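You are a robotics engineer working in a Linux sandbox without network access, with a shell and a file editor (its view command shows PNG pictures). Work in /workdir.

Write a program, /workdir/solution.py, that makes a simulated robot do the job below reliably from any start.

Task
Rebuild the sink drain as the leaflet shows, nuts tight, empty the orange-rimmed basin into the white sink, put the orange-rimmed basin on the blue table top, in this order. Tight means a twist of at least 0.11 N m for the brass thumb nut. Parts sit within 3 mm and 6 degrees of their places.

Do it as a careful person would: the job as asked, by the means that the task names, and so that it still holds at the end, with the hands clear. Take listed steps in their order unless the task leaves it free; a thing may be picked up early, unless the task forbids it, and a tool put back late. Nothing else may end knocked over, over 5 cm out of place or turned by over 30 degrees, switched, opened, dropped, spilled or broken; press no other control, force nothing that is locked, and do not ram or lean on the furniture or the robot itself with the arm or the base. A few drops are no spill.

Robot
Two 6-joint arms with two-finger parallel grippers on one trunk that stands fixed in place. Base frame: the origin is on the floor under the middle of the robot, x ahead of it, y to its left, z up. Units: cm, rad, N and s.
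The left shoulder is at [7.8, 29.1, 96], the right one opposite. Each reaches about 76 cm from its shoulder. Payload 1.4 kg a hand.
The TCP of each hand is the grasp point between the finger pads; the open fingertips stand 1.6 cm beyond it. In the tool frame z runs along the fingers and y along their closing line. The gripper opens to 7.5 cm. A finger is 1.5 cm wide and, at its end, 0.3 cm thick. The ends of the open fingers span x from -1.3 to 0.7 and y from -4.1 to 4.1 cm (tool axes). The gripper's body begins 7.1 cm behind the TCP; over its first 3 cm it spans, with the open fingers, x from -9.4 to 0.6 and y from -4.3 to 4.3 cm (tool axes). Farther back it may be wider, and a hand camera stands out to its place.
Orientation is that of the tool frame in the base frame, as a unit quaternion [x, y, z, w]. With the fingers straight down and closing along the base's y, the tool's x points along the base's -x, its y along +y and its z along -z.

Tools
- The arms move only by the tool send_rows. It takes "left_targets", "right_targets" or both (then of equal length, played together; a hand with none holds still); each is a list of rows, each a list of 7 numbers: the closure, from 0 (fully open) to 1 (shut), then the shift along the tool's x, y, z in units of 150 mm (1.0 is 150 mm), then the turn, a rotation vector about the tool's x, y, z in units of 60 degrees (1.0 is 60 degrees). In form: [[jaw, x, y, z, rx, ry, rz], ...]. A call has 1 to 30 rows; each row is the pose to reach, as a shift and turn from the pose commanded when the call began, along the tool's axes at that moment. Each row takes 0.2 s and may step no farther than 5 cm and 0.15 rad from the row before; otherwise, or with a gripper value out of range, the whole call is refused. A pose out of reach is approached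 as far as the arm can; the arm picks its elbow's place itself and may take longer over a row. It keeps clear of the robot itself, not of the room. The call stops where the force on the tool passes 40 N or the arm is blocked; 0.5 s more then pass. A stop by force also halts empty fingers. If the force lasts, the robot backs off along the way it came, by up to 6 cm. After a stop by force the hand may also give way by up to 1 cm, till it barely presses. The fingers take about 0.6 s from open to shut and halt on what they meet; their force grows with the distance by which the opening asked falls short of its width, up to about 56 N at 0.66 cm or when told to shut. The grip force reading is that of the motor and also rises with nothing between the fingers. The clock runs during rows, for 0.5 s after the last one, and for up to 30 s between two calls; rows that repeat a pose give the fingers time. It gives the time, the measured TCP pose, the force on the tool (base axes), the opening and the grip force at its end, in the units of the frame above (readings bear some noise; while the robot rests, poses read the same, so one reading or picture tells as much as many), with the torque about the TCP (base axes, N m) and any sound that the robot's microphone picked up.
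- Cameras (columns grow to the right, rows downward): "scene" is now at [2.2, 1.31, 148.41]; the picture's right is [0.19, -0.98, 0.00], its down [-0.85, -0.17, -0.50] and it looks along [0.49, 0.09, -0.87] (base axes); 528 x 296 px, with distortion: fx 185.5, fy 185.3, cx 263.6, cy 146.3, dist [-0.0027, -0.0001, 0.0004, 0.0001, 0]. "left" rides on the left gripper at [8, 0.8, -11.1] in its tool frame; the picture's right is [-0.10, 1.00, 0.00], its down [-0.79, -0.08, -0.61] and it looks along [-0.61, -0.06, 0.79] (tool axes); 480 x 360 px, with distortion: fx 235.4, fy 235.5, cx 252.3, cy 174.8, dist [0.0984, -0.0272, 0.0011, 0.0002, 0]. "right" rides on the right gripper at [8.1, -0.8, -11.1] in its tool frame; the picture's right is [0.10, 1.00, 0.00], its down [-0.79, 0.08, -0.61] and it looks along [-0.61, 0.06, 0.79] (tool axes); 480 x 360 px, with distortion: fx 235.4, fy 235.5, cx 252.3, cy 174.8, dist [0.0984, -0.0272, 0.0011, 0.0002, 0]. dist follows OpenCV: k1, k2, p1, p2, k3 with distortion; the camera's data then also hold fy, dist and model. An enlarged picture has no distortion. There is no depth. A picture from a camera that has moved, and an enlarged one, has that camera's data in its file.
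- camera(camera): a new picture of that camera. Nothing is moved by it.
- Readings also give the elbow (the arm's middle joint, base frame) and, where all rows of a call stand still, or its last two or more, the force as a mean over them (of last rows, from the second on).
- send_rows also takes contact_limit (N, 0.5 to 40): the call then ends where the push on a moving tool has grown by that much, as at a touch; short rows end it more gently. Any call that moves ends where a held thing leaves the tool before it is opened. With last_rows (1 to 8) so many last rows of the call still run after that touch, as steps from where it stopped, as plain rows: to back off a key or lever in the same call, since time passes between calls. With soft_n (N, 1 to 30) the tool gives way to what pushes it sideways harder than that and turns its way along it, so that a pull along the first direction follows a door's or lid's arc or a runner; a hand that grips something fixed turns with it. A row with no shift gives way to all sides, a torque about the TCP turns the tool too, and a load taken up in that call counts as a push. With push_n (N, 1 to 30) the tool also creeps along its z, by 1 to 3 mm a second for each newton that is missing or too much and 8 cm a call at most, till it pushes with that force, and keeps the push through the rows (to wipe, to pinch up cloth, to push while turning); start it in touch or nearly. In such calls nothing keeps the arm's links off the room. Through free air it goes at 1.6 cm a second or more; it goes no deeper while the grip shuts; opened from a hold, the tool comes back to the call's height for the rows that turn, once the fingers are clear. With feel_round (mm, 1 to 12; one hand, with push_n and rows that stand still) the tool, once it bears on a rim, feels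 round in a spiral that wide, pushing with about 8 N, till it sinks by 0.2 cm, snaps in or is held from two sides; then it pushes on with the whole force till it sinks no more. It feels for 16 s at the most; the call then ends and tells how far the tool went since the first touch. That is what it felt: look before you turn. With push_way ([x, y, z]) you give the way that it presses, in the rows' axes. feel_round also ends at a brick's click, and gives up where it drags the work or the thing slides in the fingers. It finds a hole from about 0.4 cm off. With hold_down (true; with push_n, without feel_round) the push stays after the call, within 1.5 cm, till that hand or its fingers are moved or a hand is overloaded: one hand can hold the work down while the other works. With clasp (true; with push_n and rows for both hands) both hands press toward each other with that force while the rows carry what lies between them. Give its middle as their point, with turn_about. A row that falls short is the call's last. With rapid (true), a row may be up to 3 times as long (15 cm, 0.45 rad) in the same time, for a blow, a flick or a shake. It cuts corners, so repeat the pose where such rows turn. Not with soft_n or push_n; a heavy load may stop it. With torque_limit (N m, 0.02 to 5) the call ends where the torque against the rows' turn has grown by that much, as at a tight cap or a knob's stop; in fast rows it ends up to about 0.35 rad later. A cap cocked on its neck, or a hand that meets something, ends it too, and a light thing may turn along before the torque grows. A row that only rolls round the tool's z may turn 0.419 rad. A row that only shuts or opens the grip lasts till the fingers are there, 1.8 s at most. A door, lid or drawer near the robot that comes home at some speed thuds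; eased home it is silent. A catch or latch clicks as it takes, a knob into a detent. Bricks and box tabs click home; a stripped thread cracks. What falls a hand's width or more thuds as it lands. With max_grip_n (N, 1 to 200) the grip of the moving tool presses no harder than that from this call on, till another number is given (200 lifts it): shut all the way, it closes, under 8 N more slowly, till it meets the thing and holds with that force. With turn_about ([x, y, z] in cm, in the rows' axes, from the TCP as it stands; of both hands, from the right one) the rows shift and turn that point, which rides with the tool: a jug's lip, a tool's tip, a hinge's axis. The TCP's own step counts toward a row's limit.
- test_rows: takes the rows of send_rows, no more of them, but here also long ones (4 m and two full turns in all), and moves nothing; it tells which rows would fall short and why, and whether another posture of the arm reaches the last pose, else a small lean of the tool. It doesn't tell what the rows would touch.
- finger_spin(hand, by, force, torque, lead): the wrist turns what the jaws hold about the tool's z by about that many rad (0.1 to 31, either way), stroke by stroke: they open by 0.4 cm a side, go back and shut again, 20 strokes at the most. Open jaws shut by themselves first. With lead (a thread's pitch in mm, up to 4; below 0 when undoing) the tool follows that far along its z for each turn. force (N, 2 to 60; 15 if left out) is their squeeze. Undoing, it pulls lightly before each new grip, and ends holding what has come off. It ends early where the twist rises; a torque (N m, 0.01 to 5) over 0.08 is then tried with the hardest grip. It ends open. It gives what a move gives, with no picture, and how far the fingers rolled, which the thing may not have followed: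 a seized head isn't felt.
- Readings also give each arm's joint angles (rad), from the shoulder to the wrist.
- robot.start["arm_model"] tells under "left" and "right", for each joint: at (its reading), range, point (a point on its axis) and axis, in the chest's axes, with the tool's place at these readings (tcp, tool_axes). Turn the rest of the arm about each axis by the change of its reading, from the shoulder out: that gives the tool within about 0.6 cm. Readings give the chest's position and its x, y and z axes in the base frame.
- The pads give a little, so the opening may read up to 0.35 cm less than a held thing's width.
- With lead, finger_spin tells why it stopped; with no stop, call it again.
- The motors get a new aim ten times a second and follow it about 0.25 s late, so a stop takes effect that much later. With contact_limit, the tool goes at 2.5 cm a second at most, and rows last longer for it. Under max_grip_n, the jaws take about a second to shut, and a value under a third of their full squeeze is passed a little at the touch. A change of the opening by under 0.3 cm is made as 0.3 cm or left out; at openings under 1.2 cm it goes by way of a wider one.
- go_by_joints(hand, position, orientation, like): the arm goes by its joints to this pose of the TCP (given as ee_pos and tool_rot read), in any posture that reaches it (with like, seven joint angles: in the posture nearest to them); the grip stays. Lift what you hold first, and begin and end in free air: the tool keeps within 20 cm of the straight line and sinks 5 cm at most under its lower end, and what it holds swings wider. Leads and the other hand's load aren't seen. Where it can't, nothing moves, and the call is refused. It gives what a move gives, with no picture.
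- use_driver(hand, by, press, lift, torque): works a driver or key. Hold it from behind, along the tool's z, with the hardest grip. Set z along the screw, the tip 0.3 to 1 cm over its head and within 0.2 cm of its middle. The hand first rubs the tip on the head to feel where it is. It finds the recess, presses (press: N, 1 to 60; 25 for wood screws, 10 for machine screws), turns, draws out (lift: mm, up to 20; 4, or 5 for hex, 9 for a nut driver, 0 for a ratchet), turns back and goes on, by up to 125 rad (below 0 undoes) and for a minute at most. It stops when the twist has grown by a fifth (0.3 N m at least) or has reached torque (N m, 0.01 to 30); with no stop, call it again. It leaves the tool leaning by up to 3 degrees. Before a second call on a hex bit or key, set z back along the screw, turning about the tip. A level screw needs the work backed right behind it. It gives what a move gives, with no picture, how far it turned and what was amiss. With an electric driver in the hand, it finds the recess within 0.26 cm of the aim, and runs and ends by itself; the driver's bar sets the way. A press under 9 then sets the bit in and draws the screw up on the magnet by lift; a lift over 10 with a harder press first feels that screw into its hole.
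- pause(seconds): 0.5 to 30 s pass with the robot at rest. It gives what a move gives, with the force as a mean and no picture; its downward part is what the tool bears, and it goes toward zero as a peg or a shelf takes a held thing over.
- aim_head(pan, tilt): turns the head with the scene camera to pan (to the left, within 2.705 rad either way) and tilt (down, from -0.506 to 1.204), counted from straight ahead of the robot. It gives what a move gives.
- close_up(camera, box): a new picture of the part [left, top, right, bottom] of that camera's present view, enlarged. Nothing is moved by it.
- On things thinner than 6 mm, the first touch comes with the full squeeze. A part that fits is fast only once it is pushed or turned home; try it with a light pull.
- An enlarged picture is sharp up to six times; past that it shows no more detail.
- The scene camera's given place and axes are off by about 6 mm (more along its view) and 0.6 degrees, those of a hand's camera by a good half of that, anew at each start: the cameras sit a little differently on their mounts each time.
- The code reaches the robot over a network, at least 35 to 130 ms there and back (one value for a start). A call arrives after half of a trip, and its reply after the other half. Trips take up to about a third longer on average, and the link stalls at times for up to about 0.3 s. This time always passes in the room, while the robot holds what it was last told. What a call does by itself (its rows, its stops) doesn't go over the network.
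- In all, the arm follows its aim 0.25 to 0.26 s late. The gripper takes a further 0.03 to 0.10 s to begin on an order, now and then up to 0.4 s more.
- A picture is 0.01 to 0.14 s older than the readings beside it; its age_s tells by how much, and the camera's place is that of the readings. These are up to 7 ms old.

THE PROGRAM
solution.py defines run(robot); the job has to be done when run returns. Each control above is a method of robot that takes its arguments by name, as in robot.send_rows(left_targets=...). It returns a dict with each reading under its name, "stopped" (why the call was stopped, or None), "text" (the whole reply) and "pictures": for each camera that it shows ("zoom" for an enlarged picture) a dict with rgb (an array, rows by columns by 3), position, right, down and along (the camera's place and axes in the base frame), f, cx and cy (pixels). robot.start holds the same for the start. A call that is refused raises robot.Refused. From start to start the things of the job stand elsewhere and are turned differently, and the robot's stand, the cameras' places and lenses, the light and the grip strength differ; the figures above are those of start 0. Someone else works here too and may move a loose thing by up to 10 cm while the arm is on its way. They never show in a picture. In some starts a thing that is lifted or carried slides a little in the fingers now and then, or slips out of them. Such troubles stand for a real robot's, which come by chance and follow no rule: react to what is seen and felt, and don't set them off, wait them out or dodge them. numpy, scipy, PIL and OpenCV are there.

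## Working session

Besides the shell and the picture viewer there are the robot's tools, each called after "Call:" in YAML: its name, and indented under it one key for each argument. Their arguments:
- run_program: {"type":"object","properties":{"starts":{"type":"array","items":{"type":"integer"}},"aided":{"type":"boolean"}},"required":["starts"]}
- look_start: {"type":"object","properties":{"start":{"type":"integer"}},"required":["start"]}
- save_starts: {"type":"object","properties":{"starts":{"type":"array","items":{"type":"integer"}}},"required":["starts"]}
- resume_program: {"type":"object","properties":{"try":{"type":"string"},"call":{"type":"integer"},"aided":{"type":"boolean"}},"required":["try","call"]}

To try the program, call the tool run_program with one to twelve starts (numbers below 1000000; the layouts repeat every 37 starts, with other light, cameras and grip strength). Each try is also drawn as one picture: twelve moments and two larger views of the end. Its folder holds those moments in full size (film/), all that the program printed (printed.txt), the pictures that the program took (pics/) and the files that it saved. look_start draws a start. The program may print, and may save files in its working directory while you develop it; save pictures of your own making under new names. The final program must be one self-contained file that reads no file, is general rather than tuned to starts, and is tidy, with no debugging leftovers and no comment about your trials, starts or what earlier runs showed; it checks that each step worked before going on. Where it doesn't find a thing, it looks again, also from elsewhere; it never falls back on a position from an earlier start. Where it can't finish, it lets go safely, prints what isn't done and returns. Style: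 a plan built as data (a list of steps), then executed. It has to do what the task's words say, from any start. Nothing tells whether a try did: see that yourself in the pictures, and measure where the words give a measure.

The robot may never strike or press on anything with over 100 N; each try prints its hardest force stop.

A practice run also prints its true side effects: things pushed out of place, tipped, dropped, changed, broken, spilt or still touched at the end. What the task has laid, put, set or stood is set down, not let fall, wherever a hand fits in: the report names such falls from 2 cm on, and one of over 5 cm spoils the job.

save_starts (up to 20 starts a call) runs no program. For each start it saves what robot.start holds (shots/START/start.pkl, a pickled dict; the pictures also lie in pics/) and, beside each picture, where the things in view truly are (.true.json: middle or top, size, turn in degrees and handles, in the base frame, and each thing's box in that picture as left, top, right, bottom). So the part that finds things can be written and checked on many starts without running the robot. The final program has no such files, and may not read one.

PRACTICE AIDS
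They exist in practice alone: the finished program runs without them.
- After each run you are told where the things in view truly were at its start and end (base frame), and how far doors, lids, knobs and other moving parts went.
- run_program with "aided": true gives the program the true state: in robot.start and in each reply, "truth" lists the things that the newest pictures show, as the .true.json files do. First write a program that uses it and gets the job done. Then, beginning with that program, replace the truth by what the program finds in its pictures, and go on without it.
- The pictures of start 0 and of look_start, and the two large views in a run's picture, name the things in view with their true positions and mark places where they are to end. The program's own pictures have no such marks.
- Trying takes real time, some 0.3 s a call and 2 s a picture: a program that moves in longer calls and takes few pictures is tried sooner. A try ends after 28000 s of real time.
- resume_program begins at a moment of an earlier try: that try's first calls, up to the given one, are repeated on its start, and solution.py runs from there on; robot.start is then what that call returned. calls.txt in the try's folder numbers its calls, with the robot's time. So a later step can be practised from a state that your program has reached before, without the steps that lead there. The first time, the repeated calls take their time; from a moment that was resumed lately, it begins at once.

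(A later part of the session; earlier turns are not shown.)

```bash
cd /workdir/dev; sed -n 420,800p src/e_parts.py
```

```text
def turn_over(site, kind, place, spot):
    """Grip a fallen part with the fingers leaning one way, and set it down with them leaning the other.

    Gives its pose as it is let go, and the spot under it.
    """
    hand, name = site.hands["left"], "fallen cup" if kind == "cup" else kind
    cost, grip, lean = min(((strain(site, hand, name, pose, spot) - 8.0 * abs(last - first), pose, last)
                            for pose, first, last in turning_grips(hand, kind, place, spot)),
                           key=lambda choice: choice[0])
    more, heading, goal = turning_place(site, hand, name, lean)
    if max(cost, more) > NEVER / 2:
        raise Trouble("the fallen %s cannot be turned upright" % kind)
    size = 2 * PARTS[kind].radius
    hand.ask_gap(PARTS[name].free_gap)
    site.travel(hand, grip.shifted(UP * (size + 2.0) + 0.8 * across(hand, spot)))
    for height in np.linspace(size + 1.0, -0.15, int(size) + 4):
        slant = 0.2 * max(0.0, height - size / 2)
        hand.creep(grip.shifted(UP * height + slant * across(hand, spot)), gain=(0.5, 0.5, 0.3))
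        if height == size + 1.0:
            seen = fit(hand.look(drum(spot, size / 2 + 2.0, size)), kind, place, 0.5, 0.02)
            if seen.good(0.5):
                grip, place = grip.shifted(seen.pose.p - place.p), seen.pose
    hand.load, hand.held = name, hand.pose().inverse() @ place
    hand.set_gap(PARTS[name].grip_gap, max_grip_n=200)
    try:
        hand.move(grip.shifted(2.5 * UP), 4.0)
        turned = resting(kind, hand_axes(heading, lean) @ hand.held.R, goal)
        site.travel(hand, over_ground(turned @ hand.held.inverse(), goal).shifted(2.5 * UP), 9.0)
        for height in (0.7, 0.6, 0.5, 0.4, 0.3):
            hand.creep(hand.goal.shifted(-height * UP), gain=(0.5, 0.5, 0.3))
    finally:
        hand.set_gap(PARTS[name].free_gap)
        hand.load = None
        site.rise(hand, TABLE_Z + size + 2.0)
    return turned, goal


def stand_up(site, kind, index):
    """If a loose part lies on its side or stands on its head, turn it bit by bit till it is upright."""
    spot, pointing = site.loose[index][1], site.hands["left"].bearing(site.loose[index][1]) + np.pi
    for _ in range(6):
        place = sight_fallen(site, kind, spot, pointing)
        if place is None:
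            return
        spot = np.r_[place(HULLS[kind].mean(0))[:2], spot[2]]
        del site.loose[index]
        turned, spot = turn_over(site, kind, place, spot)
        site.loose.insert(index, (kind, spot))
        pointing = np.arctan2(turned.axis[1], turned.axis[0])


# ------------------------------------------------------------------ putting a part in

def sight_drain(site, hand, view, drain):
    """Where the drain is for this picture, the arm's small errors being different in each posture."""
    solids = []
    if hand.load is not None:
        part = PARTS[hand.load]
        solids = [drum_solid(view.tool @ hand.held, part.radius + 0.1, part.height * (hand.load != "grate") + 0.4)]
    found = fit(view, "flange", Pose(drain), 0.3, 0.01, lambda points: ~hidden_by(solids, view.camera.p, points))
    return found.pose.p if found.good(0.5, 0.3) and norm(found.pose.p - site.drain) < 1.2 else drain


# where a part that is caught on its way in is tried next: shifts from its place, x along the hand's heading
ASIDES = np.vstack([np.zeros(3), circle(0.27, n=6)[[3, 0, 4, 1, 2, 5]], circle(0.5, n=8)[[4, 0, 6, 2, 5, 1, 3, 7]]])


def lower_to(hand, pose_at, height, last):
    """Lower the held part from one height to another.  Gives the height at which it is caught before that, or None."""
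    kind = hand.load
    while height > last + 0.01:
        height = max(last, height - (0.5 if height > PARTS[kind].entry - 0.4 else 1.0))
        miss = hand.creep(pose_at(height), hand.held.p, (0.5, 0.5, 0.3))
        if not hand.holds():
            raise Trouble("the %s slipped out of the fingers" % kind)
        if miss[2] < -0.45:
            return height - miss[2] if height - miss[2] > last + 0.6 or kind == "nut" else None
    return None


def lower_in(site, hand, offset, heading, last):
    """Bring the held part over its place and down to a height; where it is caught, lift it and try a little aside."""
    kind, part, drain, aside = hand.load, PARTS[hand.load], site.drain, ASIDES[0]

    def pose_at(height, slant=0.0):
        turned = min(headings_at(hand, kind, hand.held, drain, True), key=lambda h: abs(h - heading))
        foot = drain + offset + rot_z(heading) @ aside + height * UP + slant * across(hand, drain)
        return holding(hand.held, foot, turned if kind == "grate" else heading)

    start, seen = max(part.entry, STUD_TOP - 0.6), False
    site.travel(hand, pose_at(start + 3.0, 1.0))
    for height, slant in ((2.3, 0.75), (1.7, 0.55), (1.2, 0.35), (0.8, 0.18), (0.45, 0.0)):
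        hand.creep(pose_at(start + height, slant), hand.held.p)
        if height in (1.7, 0.8):
            body = drum(drain + offset + UP * (start + height), part.radius, part.height)
            view = hand.look(np.vstack([drum(drain, 6.0, 0.0), body]))
            seen |= sight_held(hand, view)
            drain = sight_drain(site, hand, view, drain)
    if not seen:
        raise Trouble("the %s is not seen in the fingers" % kind)
    caught = lower_to(hand, pose_at, start + 0.45, last)
    for aside in ASIDES[1:]:
        if caught is None:
            break
        hand.move(pose_at(caught + 1.6), 4.0)
        for height in (1.0, 0.6, 0.25):
            hand.creep(pose_at(caught + height), hand.held.p)
        caught = lower_to(hand, pose_at, caught + 0.25, last)
    if caught is not None:
        site.rise(hand, pose_at(start + 2.0)(TIP)[2])
        raise Trouble("the %s does not go in" % kind)
    if kind == "ball":
        for gain in (0.6, 0.6, 0.0):
            hand.creep(pose_at(last), hand.held.p, (gain, gain, 0.0))


def in_sight(drain, steps, eye, points):
    """Which points the drain's steps do not hide."""
    seen = np.ones(len(points), bool)
    for radius, z in steps:
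        share = (drain[2] + z - points[:, 2:]) / (eye[2] - points[:, 2:])
        seen &= (share[:, 0] <= 0) | (level_distance(points + share * (eye - points), drain) < radius - 0.05)
    return seen


def ball_in_cup(view, drain):
    """How far the ball lies from the drain's axis, by where the picture has its orange disc; None if nowhere."""
    middle = drain + (PARTS["ball"].seat + BALL_RADIUS) * UP
    places = grid(middle[:2] - 0.9, middle[:2] + 0.9, middle[2], 0.04).reshape(-1, 1, 3)
    out = BALL_RADIUS * circle(1.0, n=36) @ swing(UP, unit(view.camera.p - middle)).T
    seen = in_sight(drain, BORE + [CUP_MOUTH], view.camera.p, (places + out).reshape(-1, 3)).reshape(len(places), -1)
    inner, outer = (ramp(hue(view.colours_at(places + share * out))[0], -0.3, 0.5) for share in (0.82, 1.07))
    scores = ((inner - outer) * seen).sum(1) / np.maximum(seen.sum(1), 18)
    weights = np.clip(scores - 0.9 * scores.max(), 0, None)
    return weights @ places[:, 0] / weights.sum() - middle if scores.max() > 0.28 else None


def sight_in_drain(site, hand, kind, offset):
    """A part's pose from its seat, if the hand's camera shows it in or on the drain; else None."""
    part = PARTS[kind]
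    view = hand.look(drum(site.drain, 7.0, 1.5))
    drain = sight_drain(site, hand, view, site.drain)
    seat = drain + offset + part.seat * UP

    def fitted(foot, spread, tilt):
        return fit(view, kind, Pose(foot), spread, tilt, lambda points: in_sight(drain, BORE, view.camera.p, points))

    if kind == "ball":
        off = ball_in_cup(view, drain)
        if off is not None:
            return Pose(off)
    else:
        found = fitted(seat, 0.2, 0.04)
        if found.good(0.6, 0.15):
            return found.pose.shifted(-seat)
    places = grid(drain[:2] - 13, drain[:2] + 13, FLOOR_Z, 0.2)
    allowed = (level_distance(places, drain) < 7.5) & (level_distance(places, drain - offset) > 2.0)
    guesses = [seat + height * UP for height in np.linspace(0.6, part.entry - part.seat + 0.3, 3)]
    guesses.append(best_patch(places, patch_scores(view, kind, places) * allowed)[0])
    found = max((fitted(foot, 0.6, 0.25) for foot in guesses), key=lambda one: one.support * (one.seen > 0.3))
    return found.pose.shifted(-seat) if found.good() else None


def is_seated(kind, off):
    """Whether a pose from a part's seat is as near as a picture can tell."""
    return (off is not None and off.tilt < (0.09 if kind in ("ring", "nut") else 0.05)
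            and (-0.75 if kind == "nut" else -0.25) < off.p[2] < 0.65
            and level_distance(off.p, 0.0) < (1.0 if kind == "ball" else 0.5))


def look_into_drain(site, kind, offset):
    """A part's pose from its seat, seen from another side too if need be; None if it is not there."""
    seat, off = site.drain + offset + PARTS[kind].seat * UP, None
    if kind == "ball":
        return sight_in_drain(site, site.go_above(seat), kind, offset)
    hand = site.hands["left" if seat[1] > 0 else "right"]
    for way in ((0.0, 1.0, 23.0), (0.6 * hand.side, 0.95, 23.0)):
        if not is_seated(kind, off) and site.go_to_see(hand, seat, *way):
            off = sight_in_drain(site, hand, kind, offset) or off
    return off


def seat_held(site, hand, offset, regrip):
    """Put the held part in and check how it sits, or set it aside for another grip."""
    kind, target = hand.load, site.drain + offset
    holds = ball_holds(hand.held) if kind == "ball" else [hand.held]
    (cost, heading, last), held = min(((way_in(site, hand, kind, h, target), h) for h in holds), key=lambda way: way[0])
    if cost >= NEVER or regrip:
        set_aside(site, hand, target)
        raise Trouble("the %s needs another grip" % kind)
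    hand.held = held
    lower_in(site, hand, offset, heading, last)
    let_go(site, hand, FLOOR_Z + 6.0)
    if kind != "ball" and not is_seated(kind, sight_in_drain(site, hand, kind, offset)):
        raise Trouble("the %s is not seated" % kind)


def take_up(site, kind, offset, doubt):
    """Get a part into a hand, and give that hand; None if the part, being in doubt, is found to be seated."""
    site.survey()
    off = look_into_drain(site, kind, offset) if doubt and site.misses(kind) else None
    if is_seated(kind, off):
        return None
    if off is not None and kind in ("funnel", "sieve") and level_distance(off.p, 0.0) < 1.2 and off.p[2] < 1.8:
        nudge_in(site, kind, off)
        raise Trouble("the %s hangs in the drain" % kind)
    if off is not None:
        site.loose.append((kind, site.drain + offset + PARTS[kind].seat * UP + off.p))
    if not any(other == kind for other, _ in site.loose):
        site.search(kind)
    choices = [(too_far(foot), level_distance(foot, site.drain), k)
               for k, (other, foot) in enumerate(site.loose) if other == kind]
    if not choices:
        raise Trouble("the %s was not found" % kind)
    index = min(choices)[-1]
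    if askew(site, kind, site.loose[index][1]):
        set_aside(site, take(site, kind, index, None), site.drain + offset)
        index = len(site.loose) - 1
    return take(site, kind, index, site.drain + offset)


def put_in(site, kind, offset=MIDDLE, finish=None):
    """Fetch a part, seat it at an offset from the drain's middle and finish the work on it; try again if need be."""
    hand, tries = None, 0
    for one in site.hands.values():
        one.failed = []
    for failures in range(7):
        try:
            if hand is None:
                hand, tries = take_up(site, kind, offset, failures > 0), 0
            if hand is not None:
                tries += 1
                seat_held(site, hand, offset, tries > 2)
            if finish is not None:
                finish(site, offset)
            return site.fitted.append(kind)
        except Trouble as trouble:
            if failures == 6:
                raise
            print("Going at it again, as %s." % trouble)
            hand = None
            for one in site.hands.values():
                one.failed.append(one.goal)
                if one.holds():
                    hand = one
                else:
                    let_go(site, one, one.goal(TIP)[2] + 2.0 * (one.goal(TIP)[2] < 82))


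# ------------------------------------------------------------------ nudging a part in the drain

def on_top(top, heading, aside, height=0.0):
    """The shut fingers' pose on a point, swung so that their ends move aside more than what is above them."""
    pose = Pose(top + 0.3 * UP + 0.1 * rot_z(heading)[:, 0], hand_axes(heading, 0.35)) @ Pose(-TIP)
    return pose.turned(turn(np.cross(aside, UP) / 4.8), top + 5.1 * UP).shifted(height * UP)


def rub(site, kind, spot, begin, end):
    """Press the shut fingers lightly on a spot of a part, given from the drain, and draw them across it."""
    drain = site.drain

    def cost(hand, heading):
        return (max(strain(site, hand, kind, on_top(drain + spot, heading, aside, height), drain)
                    for aside, height in ((begin, 0.0), (end, 0.0), (begin, 5.0)))
                + at_studs(site, on_top(drain + spot, heading, begin), 0.0) + 0.01 * norm(hand.goal.p - drain))

    hand, heading = min(((hand, heading) for hand in site.hands.values() for heading in hand.bearing(drain) + TURNS),
                        key=lambda choice: cost(*choice))
    if cost(hand, heading) >= NEVER:
        raise Trouble("no hand reaches the %s in the drain" % kind)
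    hand.ask_gap(0.0)
    site.travel(hand, on_top(drain + spot, heading, begin, 7.6).shifted(0.8 * across(hand, drain)))
    for height, slant in ((6.8, 0.55), (6.0, 0.35), (5.0, 0.15), (4.0, 0), (3.0, 0), (2.0, 0), (1.2, 0), (0.55, 0)):
        hand.creep(on_top(drain + spot, heading, begin, height).shifted(slant * across(hand, drain)))
        if height == 6.0:
            drain = sight_drain(site, hand, hand.look(drum(drain, 6.0, 1.5)), drain)
    free_lag = hand.lag.copy()
    for aside in [begin] * 2 + list(np.linspace(begin, end, int(norm(end - begin) / 0.25) + 2)) + [end]:
        height = hand.pose()(TIP)[2] - on_top(drain + spot, heading, aside)(TIP)[2]
        hand.creep(on_top(drain + spot, heading, aside, max(height - 0.22, -0.6)), gain=(0.3, 0.3, 0.0))
    hand.lag += 0.6 * (free_lag - hand.lag)     # the press bends the arm outward, and it springs back
    for lift in (0.3, 0.9):
        hand.creep(on_top(drain + spot, heading, end, height + lift), gain=(0.3, 0.3, 0.0))
    site.rise(hand, FLOOR_Z + 4.0)


def nudge_in(site, kind, off):
    """Draw a part that hangs on the bore's mouth toward the middle, by its high side."""
    part = PARTS[kind]
    high = unit((off.p - part.radius * off.axis) * [1, 1, 0])
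    spot = off.with_yaw(0.0)((part.radius - 0.7) * high + part.height * UP) + part.seat * UP
    rub(site, kind, spot, 0.3 * high, -0.6 * high)


def roll_ball(site, off):
    """Roll the ball to the cup's middle under the fingers' ends, which must go twice as far."""
    way = -unit(off)
    rub(site, "ball", (PARTS["ball"].seat + 2 * BALL_RADIUS) * UP,
        -way * min(norm(off), 0.55), way * min(max(norm(off), 2 * norm(off) - 0.55), 0.6))


def centre_ball(site, offset):
    """The ball rolls about in the cup as it lands: see where it lies, and roll it to the middle."""
    for tries_left in range(8, -1, -1):
        off = look_into_drain(site, "ball", offset)
        if not is_seated("ball", off):
            raise Trouble("the ball is not seen in the cup")
        if norm(off.p) < np.interp(tries_left, (0, 5), (0.27, 0.15)):
            return
        if tries_left:
            roll_ball(site, off.p)
    print("The ball lies in the cup, but %.0f mm off its middle." % (10 * norm(off.p)))


# ------------------------------------------------------------------ tightening a nut

PITCH = 0.08
NUT_GRIP = 26.0         # N; the fingers then slip on the nut long before its thread can strip
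NUT_TORQUE = 0.2        # N m


def best_stroke(site, foot):
    """The hand, lean and headings of the widest clockwise stroke about a stud."""
    best = (0.0,)
    for hand in site.hands.values():
        for lean in (0.3, 0.22, 0.38, 0.14, 0.46):
            run = []
            for heading in hand.bearing(foot) + np.arange(1.4, -1.41, -0.1):
                pose = grip_pose("nut", heading, lean).shifted(foot)
                free = hand.room(pose) > 0.08 and site.clearance(pose, 3.2) > 1.2
                run = run + [heading] if free else []
                merit = 0.1 * len(run) - 2 * abs(lean - 0.3) + 0.3 * (hand.name == "left")
                if len(run) > 5 and merit > best[0]:
                    best = (merit, hand, lean, run)
    if len(best) == 1:
        raise Trouble("no hand can turn the nut")
    return best[1:]


def run_down(hand, pose_at, headings):
    """Turn the nut between the fingers, stroke by stroke, till it twice resists the given torque."""
    turned, stops = 0.0, 0
    while stops < 2:
        if turned > 2 * np.pi * 10:
            raise Trouble("the nut does not get tight")
        poses = [pose_at(heading, -min(0.5, PITCH * turned / (2 * np.pi))) for heading in headings]
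        hand.ask_gap(PARTS["nut"].free_gap)
        back = [pose for pose, heading in zip(poses, headings) if heading > heading_of(hand.goal)][::-1]
        hand.follow([hand.goal] + (back or poses[:1]), 12.0)
        hand.creep(poses[0])
        hand.ask_gap(0.0)
        whole = hand.follow(poses, 12.0, max_grip_n=NUT_GRIP, torque_limit=NUT_TORQUE)
        if not 1.3 < hand.gap < 2.0:
            raise Trouble("the nut is not between the fingers")
        turned += headings[0] - heading_of(hand.pose())
        stops = 0 if whole else stops + 1


def tighten(site, offset):
    """Bring a hand down over the nut on a stud, and turn it tight."""
    part, drain = PARTS["nut"], site.drain
    hand, lean, headings = best_stroke(site, drain + offset - 0.3 * UP)
    middle = headings[len(headings) // 2]

    def pose_at(heading, height, slant=0.0):
        foot = drain + offset + UP * (part.seat + height) + slant * across(hand, drain)
        return grip_pose("nut", heading, lean).shifted(foot)

    hand.ask_gap(part.free_gap)
    site.travel(hand, pose_at(middle, 3.4, 0.8))
    for height, slant in ((2.5, 0.5), (1.8, 0.25), (1.2, 0.1), (0.6, 0.0), (0.0, 0.0)):
        miss = hand.creep(pose_at(middle, height, slant))
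        if height == 1.8:
            drain = sight_drain(site, hand, hand.look(drum(drain, 6.0, 1.5)), drain)
    try:
        if miss[2] < -0.6:
            raise Trouble("the fingers did not get down to the nut")
        run_down(hand, pose_at, headings)
    finally:
        hand.set_gap(part.free_gap, max_grip_n=200)
        site.rise(hand, FLOOR_Z + 6.0)
```

```bash
cd /workdir/dev; cat src/f_basin.py src/g_plan.py; cat s8.py s4.py wrap.py; cat build.sh
```

```text
# ------------------------------------------------------------------ the basin

BASIN_SHAPE = np.vstack([circle(radius, z, 24)
                         for radius, z in ((BASIN_RADIUS, 10.2), (14.5, BASIN_HEIGHT), (12.2, 5.0), (10.7, 0.0))])
LIP = np.array([14.0, 0.0, 11.5])
BASIN_WEIGHT, USUAL_WATER = 2.5, 4.2        # N
RIM_DEPTH = 5.8
CARRY_Z = 79.0
POUR_Z = 70.0
BRINK, DRY_TILT, FULL_TILT = 0.7, 1.36, 1.55        # no water runs yet; the last has run; the tilt that is aimed for
THROW = np.array([2.8, -0.25, 0.0])         # where the stream lands, from the lip

# the tilt in each row: poured faster, the stream is wider than the drain; slower, it runs down the basin's wall
POUR_TILTS = np.interp(np.arange(1, 37), (0, 2, 4, 21, 30, 34, 36), (BRINK, 0.785, 0.835, 1.09, 1.28, 1.38, FULL_TILT))

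# the grip's angle from the lip, the lip's direction, and how far past the drain the lip is before the tilt begins
POURS = [(grip, direction, ahead) for grip in np.radians([-150, -142, -135, -127])
         for direction in np.radians(np.arange(-97.5, -40, 7.5)) for ahead in (10.0, 4.0)]


def rim_grip(depth=RIM_DEPTH):
    """The tool's pose astride the rim on the basin's x axis, slanting in under its skirt."""
    along = np.array([-np.sin(0.65), 0.0, -np.cos(0.65)])
    closing = np.array([np.cos(0.65), 0.0, -np.sin(0.65)])
    R = np.c_[np.cross(closing, along), closing, along] @ rot_y(-0.36)
    return Pose(np.array([14.2, 0.0, 10.85]) + depth * along, R) @ Pose(-TIP)


def sags(hand, q, basin, water):
    """How far the joints give under the basin at a pose: for its own weight, and for so much water."""
    points, axes, _ = chain(hand.side, q)
    downhill = -basin.R[2, :2] / max(np.sin(basin.tilt), 1e-6)
    gathered = np.interp(basin.tilt, (0, 0.2, 0.4, 1.3), (0, 4.2, 6.1, 10.5))
    pool = np.r_[downhill * gathered, min(3.3, 0.8 + 3 * basin.tilt)]
    levers = basin([5.5 * UP, pool])[:, None] - hand.errors[6:9] - points
    moments = 0.01 * (levers[..., 0] * axes[:, 1] - levers[..., 1] * axes[:, 0])
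    return moments * JOINT_GIVE * [[BASIN_WEIGHT], [water * ramp(basin.tilt, 1.45, 0.95)]]


def basin_margin(site, hand, basin, held):
    """Above 0 where the arm can hold the basin at a pose, and both keep clear of everything."""
    tool = basin @ held.inverse()
    q = hand.joints_for(tool)
    if joint_room(q) < 0:
        return -1.0
    joints = chain(hand.side, q)[0]
    arm = np.vstack([np.linspace(joints[k], joints[k + 1], 6) for k in (1, 2, 3)] + [wrist_points(hand.side, q)])
    shape, body = basin(BASIN_SHAPE), tool(BODY_POINTS)
    command = q - sags(hand, q, basin, USUAL_WATER).sum(0)

    def off_other_arm(points):
        return level_distance(points, arm_root(-hand.side)).min() - 6.5

    clear = min(site.off_tap(np.vstack([shape, body])) - 1.5, site.off_tap(arm) - 5.0, site.before_leaflet(shape).min(),
                off_other_arm(shape), off_other_arm(body) - 1.0, off_other_arm(arm) - 5.0,
                (np.abs(shape) - CHEST).max(1).min(), shape[:, 0].min() - 12.0, body_clearance(tool),
                body_clearance(forward(hand.side, command)),
                body[:, 2].min() - RIM_Z - 1.5, arm[:, 2].min() - RIM_Z - 6.0,
                np.linalg.norm(shape[:, None] - arm, axis=-1).min() - 5.0)
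    return min(joint_room(q), joint_room(command), clear / 15)


def tilted(site, pour, tilt):
    """The basin's pose, its x axis through the grip, that sends the stream into the drain."""
    grip, direction, ahead = pour
    R = rot_z(direction)
    lip = site.drain + R[:, 0] * np.interp(tilt, (0, BRINK, 1.3, FULL_TILT), (ahead + 2.8, 0.0, 0.0, 1.8)) - R @ THROW
    basin = Pose(lip - R @ rot_y(tilt) @ LIP, R @ rot_y(tilt) @ rot_z(grip))
    points = basin(BASIN_SHAPE)
    least = np.maximum(max(POUR_Z, CARRY_Z - 13 * tilt), RIM_Z + 2.5 - 2.0 * np.maximum(0, site.in_sink(points) - 2.0))
    return basin.shifted(UP * (least - points[:, 2]).max())


def between(first, last):
    """Even steps from one pose of the basin to another."""
    return first.steps_to(last, 5.0, 0.25)


def least_margin(site, hand, poses, floor=0.0):
    least, held = 1.0, rim_grip().inverse()
    for pose in poses:
        least = min(least, basin_margin(site, hand, pose, held))
        if least <= floor:
            break
    return least


def plan_pour(site, hand, foot, tabs):
    """Where to grip the basin and how to tilt it, with the widest margins: the grip's direction and the pour."""
    tilts = (FULL_TILT, 0.0, BRINK, 1.27, 0.98, 0.35)
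    pours = [(least_margin(site, hand, (tilted(site, pour, tilt) for tilt in tilts)), pour) for pour in POURS]
    best = (0.0, None)
    for margin, pour in sorted(pours, key=lambda choice: -choice[0]):
        if margin <= best[0]:
            break
        over_sink = tilted(site, pour, 0.0)
        for yaw in np.arange(-np.pi, np.pi, 0.1):
            place = Pose(foot, rot_z(yaw))
            if abs(wrap(yaw - tabs, np.pi)) > 0.6 and hand.room(place @ rim_grip(-4.0)) > 0.05:
                lifted = place.shifted(UP * (CARRY_Z - TABLE_Z))
                merit = (min(margin, least_margin(site, hand, [place, lifted] + between(lifted, over_sink), best[0]))
                         - 0.01 * abs(wrap(yaw - over_sink.yaw)))
                best = (merit, (yaw, pour)) if merit > best[0] else best
    if best[1] is None:
        raise Trouble("the arm cannot pour from where the basin stands")
    return best[1]


def find_basin(site):
    if not site.sight_basin():
        raise Trouble("the basin was not found")
    return site.basin


def grip_basin(site):
    """Shut the right hand on the basin's rim.  Gives the pour that this grip was chosen for."""
    hand = site.hands["right"]
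    foot = find_basin(site)
    hand.ask_gap(5.0)
    site.go_to_see(hand, foot + BASIN_HEIGHT * UP, 0.0, 0.8, 36.0)
    view = hand.look()
    foot = site.basin_in(view)
    if foot is None:
        raise Trouble("the basin is not where it was seen")
    yaw, pour = plan_pour(site, hand, foot, find_tabs(view, foot))
    place = Pose(foot, rot_z(yaw))
    site.travel(hand, place @ rim_grip(-4.0))
    hand.creep(place @ rim_grip(-3.0))
    found = fit(hand.look(), "basin", place, 0.5, 0.01)
    if not found.good(0.5, 0.1) or norm(found.pose.p - place.p) > 2.5:
        raise Trouble("the basin is not where it was seen")
    place = Pose(found.pose.p, place.R)
    for depth in (-1.5, 0.5, 2.5, 4.3, RIM_DEPTH):
        miss = hand.creep(place @ rim_grip(depth))
    site.basin_way, hand.held = [place], hand.pose().inverse() @ place
    hand.set_gap(0.0, rows=3, max_grip_n=200)
    if norm(miss) > 0.8 or not 1.5 < hand.gap < 3.4:
        raise Trouble("the fingers missed the basin's rim")
    hand.load = "basin"
    return pour


def under_load(site, hand, basin, share=1.0):
    """The command with which the arm, bearing a share of the basin's weight, has it at a pose."""
    q = hand.joints_for(basin @ hand.held.inverse())
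    if q is None:
        raise Trouble("the basin is out of the arm's reach")
    return forward(hand.side, q - share * sags(hand, q, basin, site.water).sum(0))


def carry(site, poses, shares=1.0):
    """Take the basin through poses, one in each row.  True if the arm was not stopped."""
    hand = site.hands["right"]
    done = hand.send([under_load(site, hand, *step) for step in zip(poses, np.broadcast_to(shares, len(poses)))])
    if done:
        hand.goal = poses[-1] @ hand.held.inverse()
    elif np.isscalar(shares):
        hand.command = hand.aim = under_load(site, hand, hand.goal @ hand.held)
    return done


def shift_weight(site, first, last, lift=0.0):
    """Change the share of the standing basin's weight that the arm bears.  True if it was not stopped."""
    return all(carry(site, [site.basin_way[0].shifted(UP * lift * ramp(share, 0.67, 1.0)) for share in shares], shares)
               for shares in np.linspace(first, last, 7)[1:].reshape(3, 2))


def carry_to(site, pose, speed=8.0, watch=False):
    """Take the basin to a pose on a straight line, in short calls, between which the grip is checked."""
    hand = site.hands["right"]
    for _ in range(3):
        poses, whole = (hand.goal @ hand.held).steps_to(pose, 0.2 * speed, 0.01 * speed), True
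        while poses and whole and hand.holds():
            poses, whole = poses[8:], carry(site, poses[:8])
            if watch:
                sight_basin_held(hand)
        if whole:
            return
    raise Trouble("the arm was stopped with the basin")


def weigh(site, hand):
    """Tell from how far the joints give how much water the basin holds."""
    q = hand.joints_at(hand.reading())
    own, each_newton = sags(hand, q, hand.pose() @ hand.held, 1.0)
    give = q - hand.joints_at(hand.command) - own
    site.water = max(0.0, float(give @ each_newton / (each_newton @ each_newton)))


def sight_basin_held(hand):
    """See by its far rim how the basin has swung in the fingers, and take that into account."""
    view = hand.look()
    pivot = view.tool(-UP)
    found = fit(view, "basin", view.tool @ hand.held, 0.1, (0.03, 0.1),
                lambda points: np.linalg.norm(points - pivot, axis=1) > 19, pivot)
    held = view.tool.inverse() @ found.pose
    if not found.good(0.3, 0.1) or hand.gap < 1.5 or norm(held.axis - rim_grip().inverse().axis) > 0.25:
        raise Trouble("the basin slid in the fingers")
    hand.held = held


def pour_out(site, pour):
    """Lift the gripped basin, bring it over the sink, and tilt it evenly till it is empty."""
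    hand, place = site.hands["right"], site.basin_way[0]
    if not shift_weight(site, 0.0, 1.0, lift=1.2):
        hand.load = None
        raise Trouble("the arm was stopped as it took the basin's weight")
    for height in (2.5, CARRY_Z - TABLE_Z):
        carry_to(site, place.shifted(UP * height), 3.0, watch=True)
        weigh(site, hand)
    site.basin_way.append(place.shifted(UP * (CARRY_Z - TABLE_Z)))
    for tilt in (0.0, BRINK / 2, BRINK):
        carry_to(site, tilted(site, pour, tilt), watch=True)
        site.basin_way.append(tilted(site, pour, tilt))
    whole = carry(site, [tilted(site, pour, tilt) for tilt in POUR_TILTS])
    site.link.call("pause", seconds=3.0)
    reached = (hand.pose() @ hand.held).tilt
    site.basin_way += [tilted(site, pour, tilt) for tilt in (1.0, 1.28) if tilt < reached]
    sight_basin_held(hand)
    if not whole or (hand.pose() @ hand.held).tilt < DRY_TILT:
        raise Trouble("the basin was not tilted far enough")
    site.water = 0.0


def set_basin_down(site):
    """Take the basin back the way it came, set it down, and draw the fingers off its rim."""
    hand = site.hands["right"]
    if not site.basin_way:
        return
    while len(site.basin_way) > 1:
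        carry_to(site, site.basin_way[-1])
        site.basin_way.pop()
    carry_to(site, site.basin_way[0].shifted(UP * 0.3), 3.0)
    if hand.holds():
        shift_weight(site, 1.0, 0.0)
    hand.load, site.basin_way = None, []
    hand.set_gap(5.0, rows=3)
    hand.move(hand.goal @ rim_grip().inverse() @ rim_grip(-4.0), 5.0)


def empty_basin(site):
    for tries_left in (3, 2, 1, 0):
        try:
            return pour_out(site, grip_basin(site))
        except Trouble as trouble:
            if not tries_left:
                raise
            print("Going at it again, as %s." % trouble)
            set_basin_down(site)


def put_basin_down(site):
    """Set the basin down where it stood, and check that it stands there."""
    set_basin_down(site)
    foot = find_basin(site)
    if abs(foot[1] - site.drain[1]) > TABLE_SIDE - 5 or site.in_sink(foot) > -8:
        raise Trouble("the basin does not stand on the table top")


# ------------------------------------------------------------------ the plan

def clear_hands(site):
    for hand in site.hands.values():
        site.park(hand)


PLAN = [
    ("find the drain", find_drain, ()),
    ("calibrate the right arm", calibrate, ("right",)),
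    ("calibrate the left arm", calibrate, ("left",)),
    ("put in the trap cup", put_in, ("cup",)),
    ("put in the float ball and centre it", put_in, ("ball", MIDDLE, centre_ball)),
    ("put in the seal ring", put_in, ("ring",)),
    ("put in the dip funnel", put_in, ("funnel",)),
    ("put in the hair sieve", put_in, ("sieve",)),
    ("put on the grate", put_in, ("grate",)),
    ("put on the first nut and tighten it", put_in, ("nut", STUDS[0], tighten)),
    ("put on the second nut and tighten it", put_in, ("nut", STUDS[1], tighten)),
    ("empty the basin into the sink", empty_basin, ()),
    ("put the basin on the table top", put_basin_down, ()),
    ("take the hands away", clear_hands, ()),
]


def give_up(site):
    """Set down whatever is held, and take the hands away."""
    for hand in site.hands.values():
        try:
            if hand.name == "right":
                set_basin_down(site)
            if hand.holds():
                set_aside(site, hand)
            hand.load = None
            site.park(hand)
        except Trouble as trouble:
            print("The %s hand is not clear: %s." % (hand.name, trouble))


def run(robot):
    site = Site(robot)
    for done, (_, step, arguments) in enumerate(PLAN):
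        try:
            step(site, *arguments)
        except Exception as trouble:        # whatever it is, the hands must not stay as they are
            give_up(site)
            print("Stopped, as %s.  Not done: %s." % (trouble, "; ".join(name for name, *_ in PLAN[done:])))
            return
logged('draw_nearer', True); logged('next_stroke'); logged('sight_aslant')
SITE = [None]
_dn = draw_nearer
def draw_nearer(site, *a):
    SITE[0] = site
    try: return _dn(site, *a)
    finally: SITE[0] = None
_f2 = Hand.follow
def follow2(self, poses, speed=12.0, rest=0, **o):
    r = _f2(self, poses, speed, rest, **o)
    if SITE[0] is not None and speed == 2.0:
        say('DRAG', r, 'tip', self.pose()(TIP), 'want', poses[-1](TIP), 'F', self.force, tt())
        self.look(drum(self.pose()(TIP), 3.0, 2.0))
    return r
Hand.follow = follow2
_clear = clear_hands
def clear_hands(site):
    _clear(site); site.enlarged(drum(site.drain, 25.0, 10.0))
PLAN[-1] = (PLAN[-1][0], clear_hands, ())
_clear = clear_hands
def clear_hands(site):
    _clear(site); site.enlarged(drum(site.drain, 25.0, 10.0))
PLAN[-1] = (PLAN[-1][0], clear_hands, ())

# ---- logging wrappers
def short(x):
    if isinstance(x, Site): return ''
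    if isinstance(x, Hand): return x.name[0].upper()
    if isinstance(x, View): return 'p%s' % x.index
    if isinstance(x, Pose): return 'P%s t%.2f' % (x.p, x.tilt)
    if isinstance(x, float): return '%.2f' % x
    if isinstance(x, (tuple, list)): return '(' + ' '.join(short(v) for v in x[:6]) + ')'
    if callable(x): return 'f'
    return str(x)
CUR = ['']
def tt():
    t = truth(None) if CALLS else {}
    return ' '.join('%s%s y%s t%s' % (n, np.array(t[n]['centre']), t[n]['yaw'], t[n]['tilt']) for n in t if n.rstrip('2') == CUR[0])
def logged(name, before=False):
    f = globals()[name]
    def g(*a, **k):
        if before: say('>', name, *[short(x) for x in a])
        t = time.process_time(); r = f(*a, **k); t = time.process_time() - t
        say('<', name, *([] if before else [short(x) for x in a]), '=', short(r), '(%.1fs)' % t if t > 1 else '', tt())
        return r
    globals()[name] = g
for _n in 'roll_ball nudge_in take lower_in let_go set_aside lower_to grip_basin set_basin_down'.split(): logged(_n, True)
for _n in 'best_hand sight_part sight_drain sight_in_drain best_stroke plan_pour find_basin find_studs find_holes'.split(): logged(_n)
def _tinit(self, *a):
    Exception.__init__(self, *a); say('TROUBLE', *a, tt())
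Trouble.__init__ = _tinit
def method(cls, name, text):
    f = getattr(cls, name)
    def g(self, *a, **k):
        r = f(self, *a, **k); say(name, text(self, r, *a), tt()); return r
    setattr(cls, name, g)
def heldtxt(h): return '' if h.load is None else 'held %s ax%s' % ((h.pose() @ h.held).p, np.degrees((h.pose() @ h.held).axis[:2]).round(1))
method(Hand, 'creep', lambda h, r, *a: '%s tip %s miss %s F %s gap %.2f %s' % (h.name[0], h.pose()(TIP), r, h.force.round(0), h.gap, heldtxt(h)))
_carry = carry
def carry(site, poses, *a):
    r = _carry(site, poses, *a); h = site.hands['right']; want = poses[-1] @ h.held.inverse()
    say('carry', r, 'n%d miss %s %.3f lag %.1f F %s gap %.2f w %.1f %s' % (len(poses), want.p - h.pose().p, norm(turn_of(want.R @ h.pose().R.T)), norm(h.command.p - h.reading().p), h.force.round(0), h.gap, site.water, heldtxt(h)), tt()); return r
method(Hand, 'set_gap', lambda h, r, *a: '%s %.2f -> %.2f %.0fN' % (h.name[0], a[0], h.gap, h.grip_force))
method(Hand, 'calibrate', lambda h, r, *a: '%s n%d %s %s' % (h.name[0], len(h.sightings), np.degrees(h.errors[:6]).round(1), h.errors[6:9]))
method(Hand, 'find_tips', lambda h, r, *a: '%s %s' % (r, h.tip_in_camera is not None and h.mount(h.tip_in_camera)))
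_sbh = sight_basin_held
def sight_basin_held(hand):
    try: _sbh(hand)
    finally: f = FITS[-1]; say('sight_basin_held sup %.2f seen %.2f swing %s tilt %.1f' % (f['support'], f['seen'], np.degrees(turn_of(rim_grip().R @ hand.held.R)).round(1), np.degrees((hand.pose() @ hand.held).tilt)), tt())
method(Site, 'survey', lambda s, r, *a: ' '.join('%s%s' % (k, p[:2].round(1)) for k, p in s.loose) + ' basin %s' % s.basin)
_sh = sight_held
def sight_held(hand, view):
    old = hand.held; r = _sh(hand, view); say('sight_held', r, 'p%s moved %s' % (view.index, hand.held.p - old.p), heldtxt(hand), 'yaw %.1f' % np.degrees((hand.pose() @ hand.held).yaw), tt()); return r
_follow = Hand.follow
def follow(self, poses, speed=12.0, rest=0, **o):
    r = _follow(self, poses, speed, rest, **o)
    if 'torque_limit' in o: say('stroke', r, 'heading %.2f gap %.2f grip %.0f T %s F %s z %.2f' % (heading_of(self.pose()), self.gap, self.grip_force, self.link.last[self.name + '_wrist_torque'], self.force.round(0), self.pose()(TIP)[2]), tt())
    return r
Hand.follow = follow
STEPS = None
BY_START = {}
EE = {0: (29.26, 16.11, 101.19), 1: (25.6, 47.2, 101.08), 2: (26.57, 45.55, 101.03), 3: (22.43, 49.99, 101.08), 4: (26.43, 46.28, 101.13), 5: (27.91, 43.58, 100.97), 6: (29.14, 16.3, 101.2), 7: (29.29, 16.16, 101.21), 8: (30.39, 13.89, 101.24), 9: (26.51, 6.74, 101.23), 10: (19.71, 52.44, 101.11), 11: (25.96, 46.25, 100.84), 12: (22.08, 49.94, 101.27), 13: (32.97, 31.69, 101.21), 14: (32.52, 22.45, 101.18), 15: (26.34, 45.67, 100.9), 16: (27.18, 44.62, 101.02), 17: (29.65, 15.38, 101.21), 18: (31.72, 23.6, 101.22), 19: (25.73, 9.0, 101.22)}
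STATE_NAME = None
def run(robot):
    try:
        site = Site(robot) if STATE is None else resumed(robot)
        steps = BY_START.get(min(EE, key=lambda k: norm(np.array(EE[k]) - robot.start['left_ee_pos'])), STEPS) if STATE is None else STEPS
        if isinstance(steps, tuple): steps, opts = steps; globals().update(opts)
        first = 0 if STATE is None else int(STATE_NAME)
        for k, (name, step, arguments) in enumerate(PLAN):
            if k < first or steps is not None and k not in steps: continue
            checkpoint(str(k), site); say('=====', name)
            CUR[0] = arguments[0] if step is put_in else 'basin' if 'basin' in name else ''
            try: step(site, *arguments)
            except Trouble as trouble:
                say('FAILED', name, trouble, loud=True); dump(); give_up(site); return
            dump()
        say('DONE', loud=True)
    except Exception:
        say(traceback.format_exc()[-900:], loud=True)
    finally: dump()
#!/bin/bash
# build.sh [extra files]: src/*.py + extras -> solution.py ; src only -> dev/prog.py (importable)
cd /workdir/dev; cat src/*.py > prog.py; cat prog.py "$@" > /workdir/solution.py; python3 -m py_compile /workdir/solution.py
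```

```bash
cd /workdir/dev; ./build.sh dbg.py wrap.py s4.py s8.py
```

```text
(no output)
```

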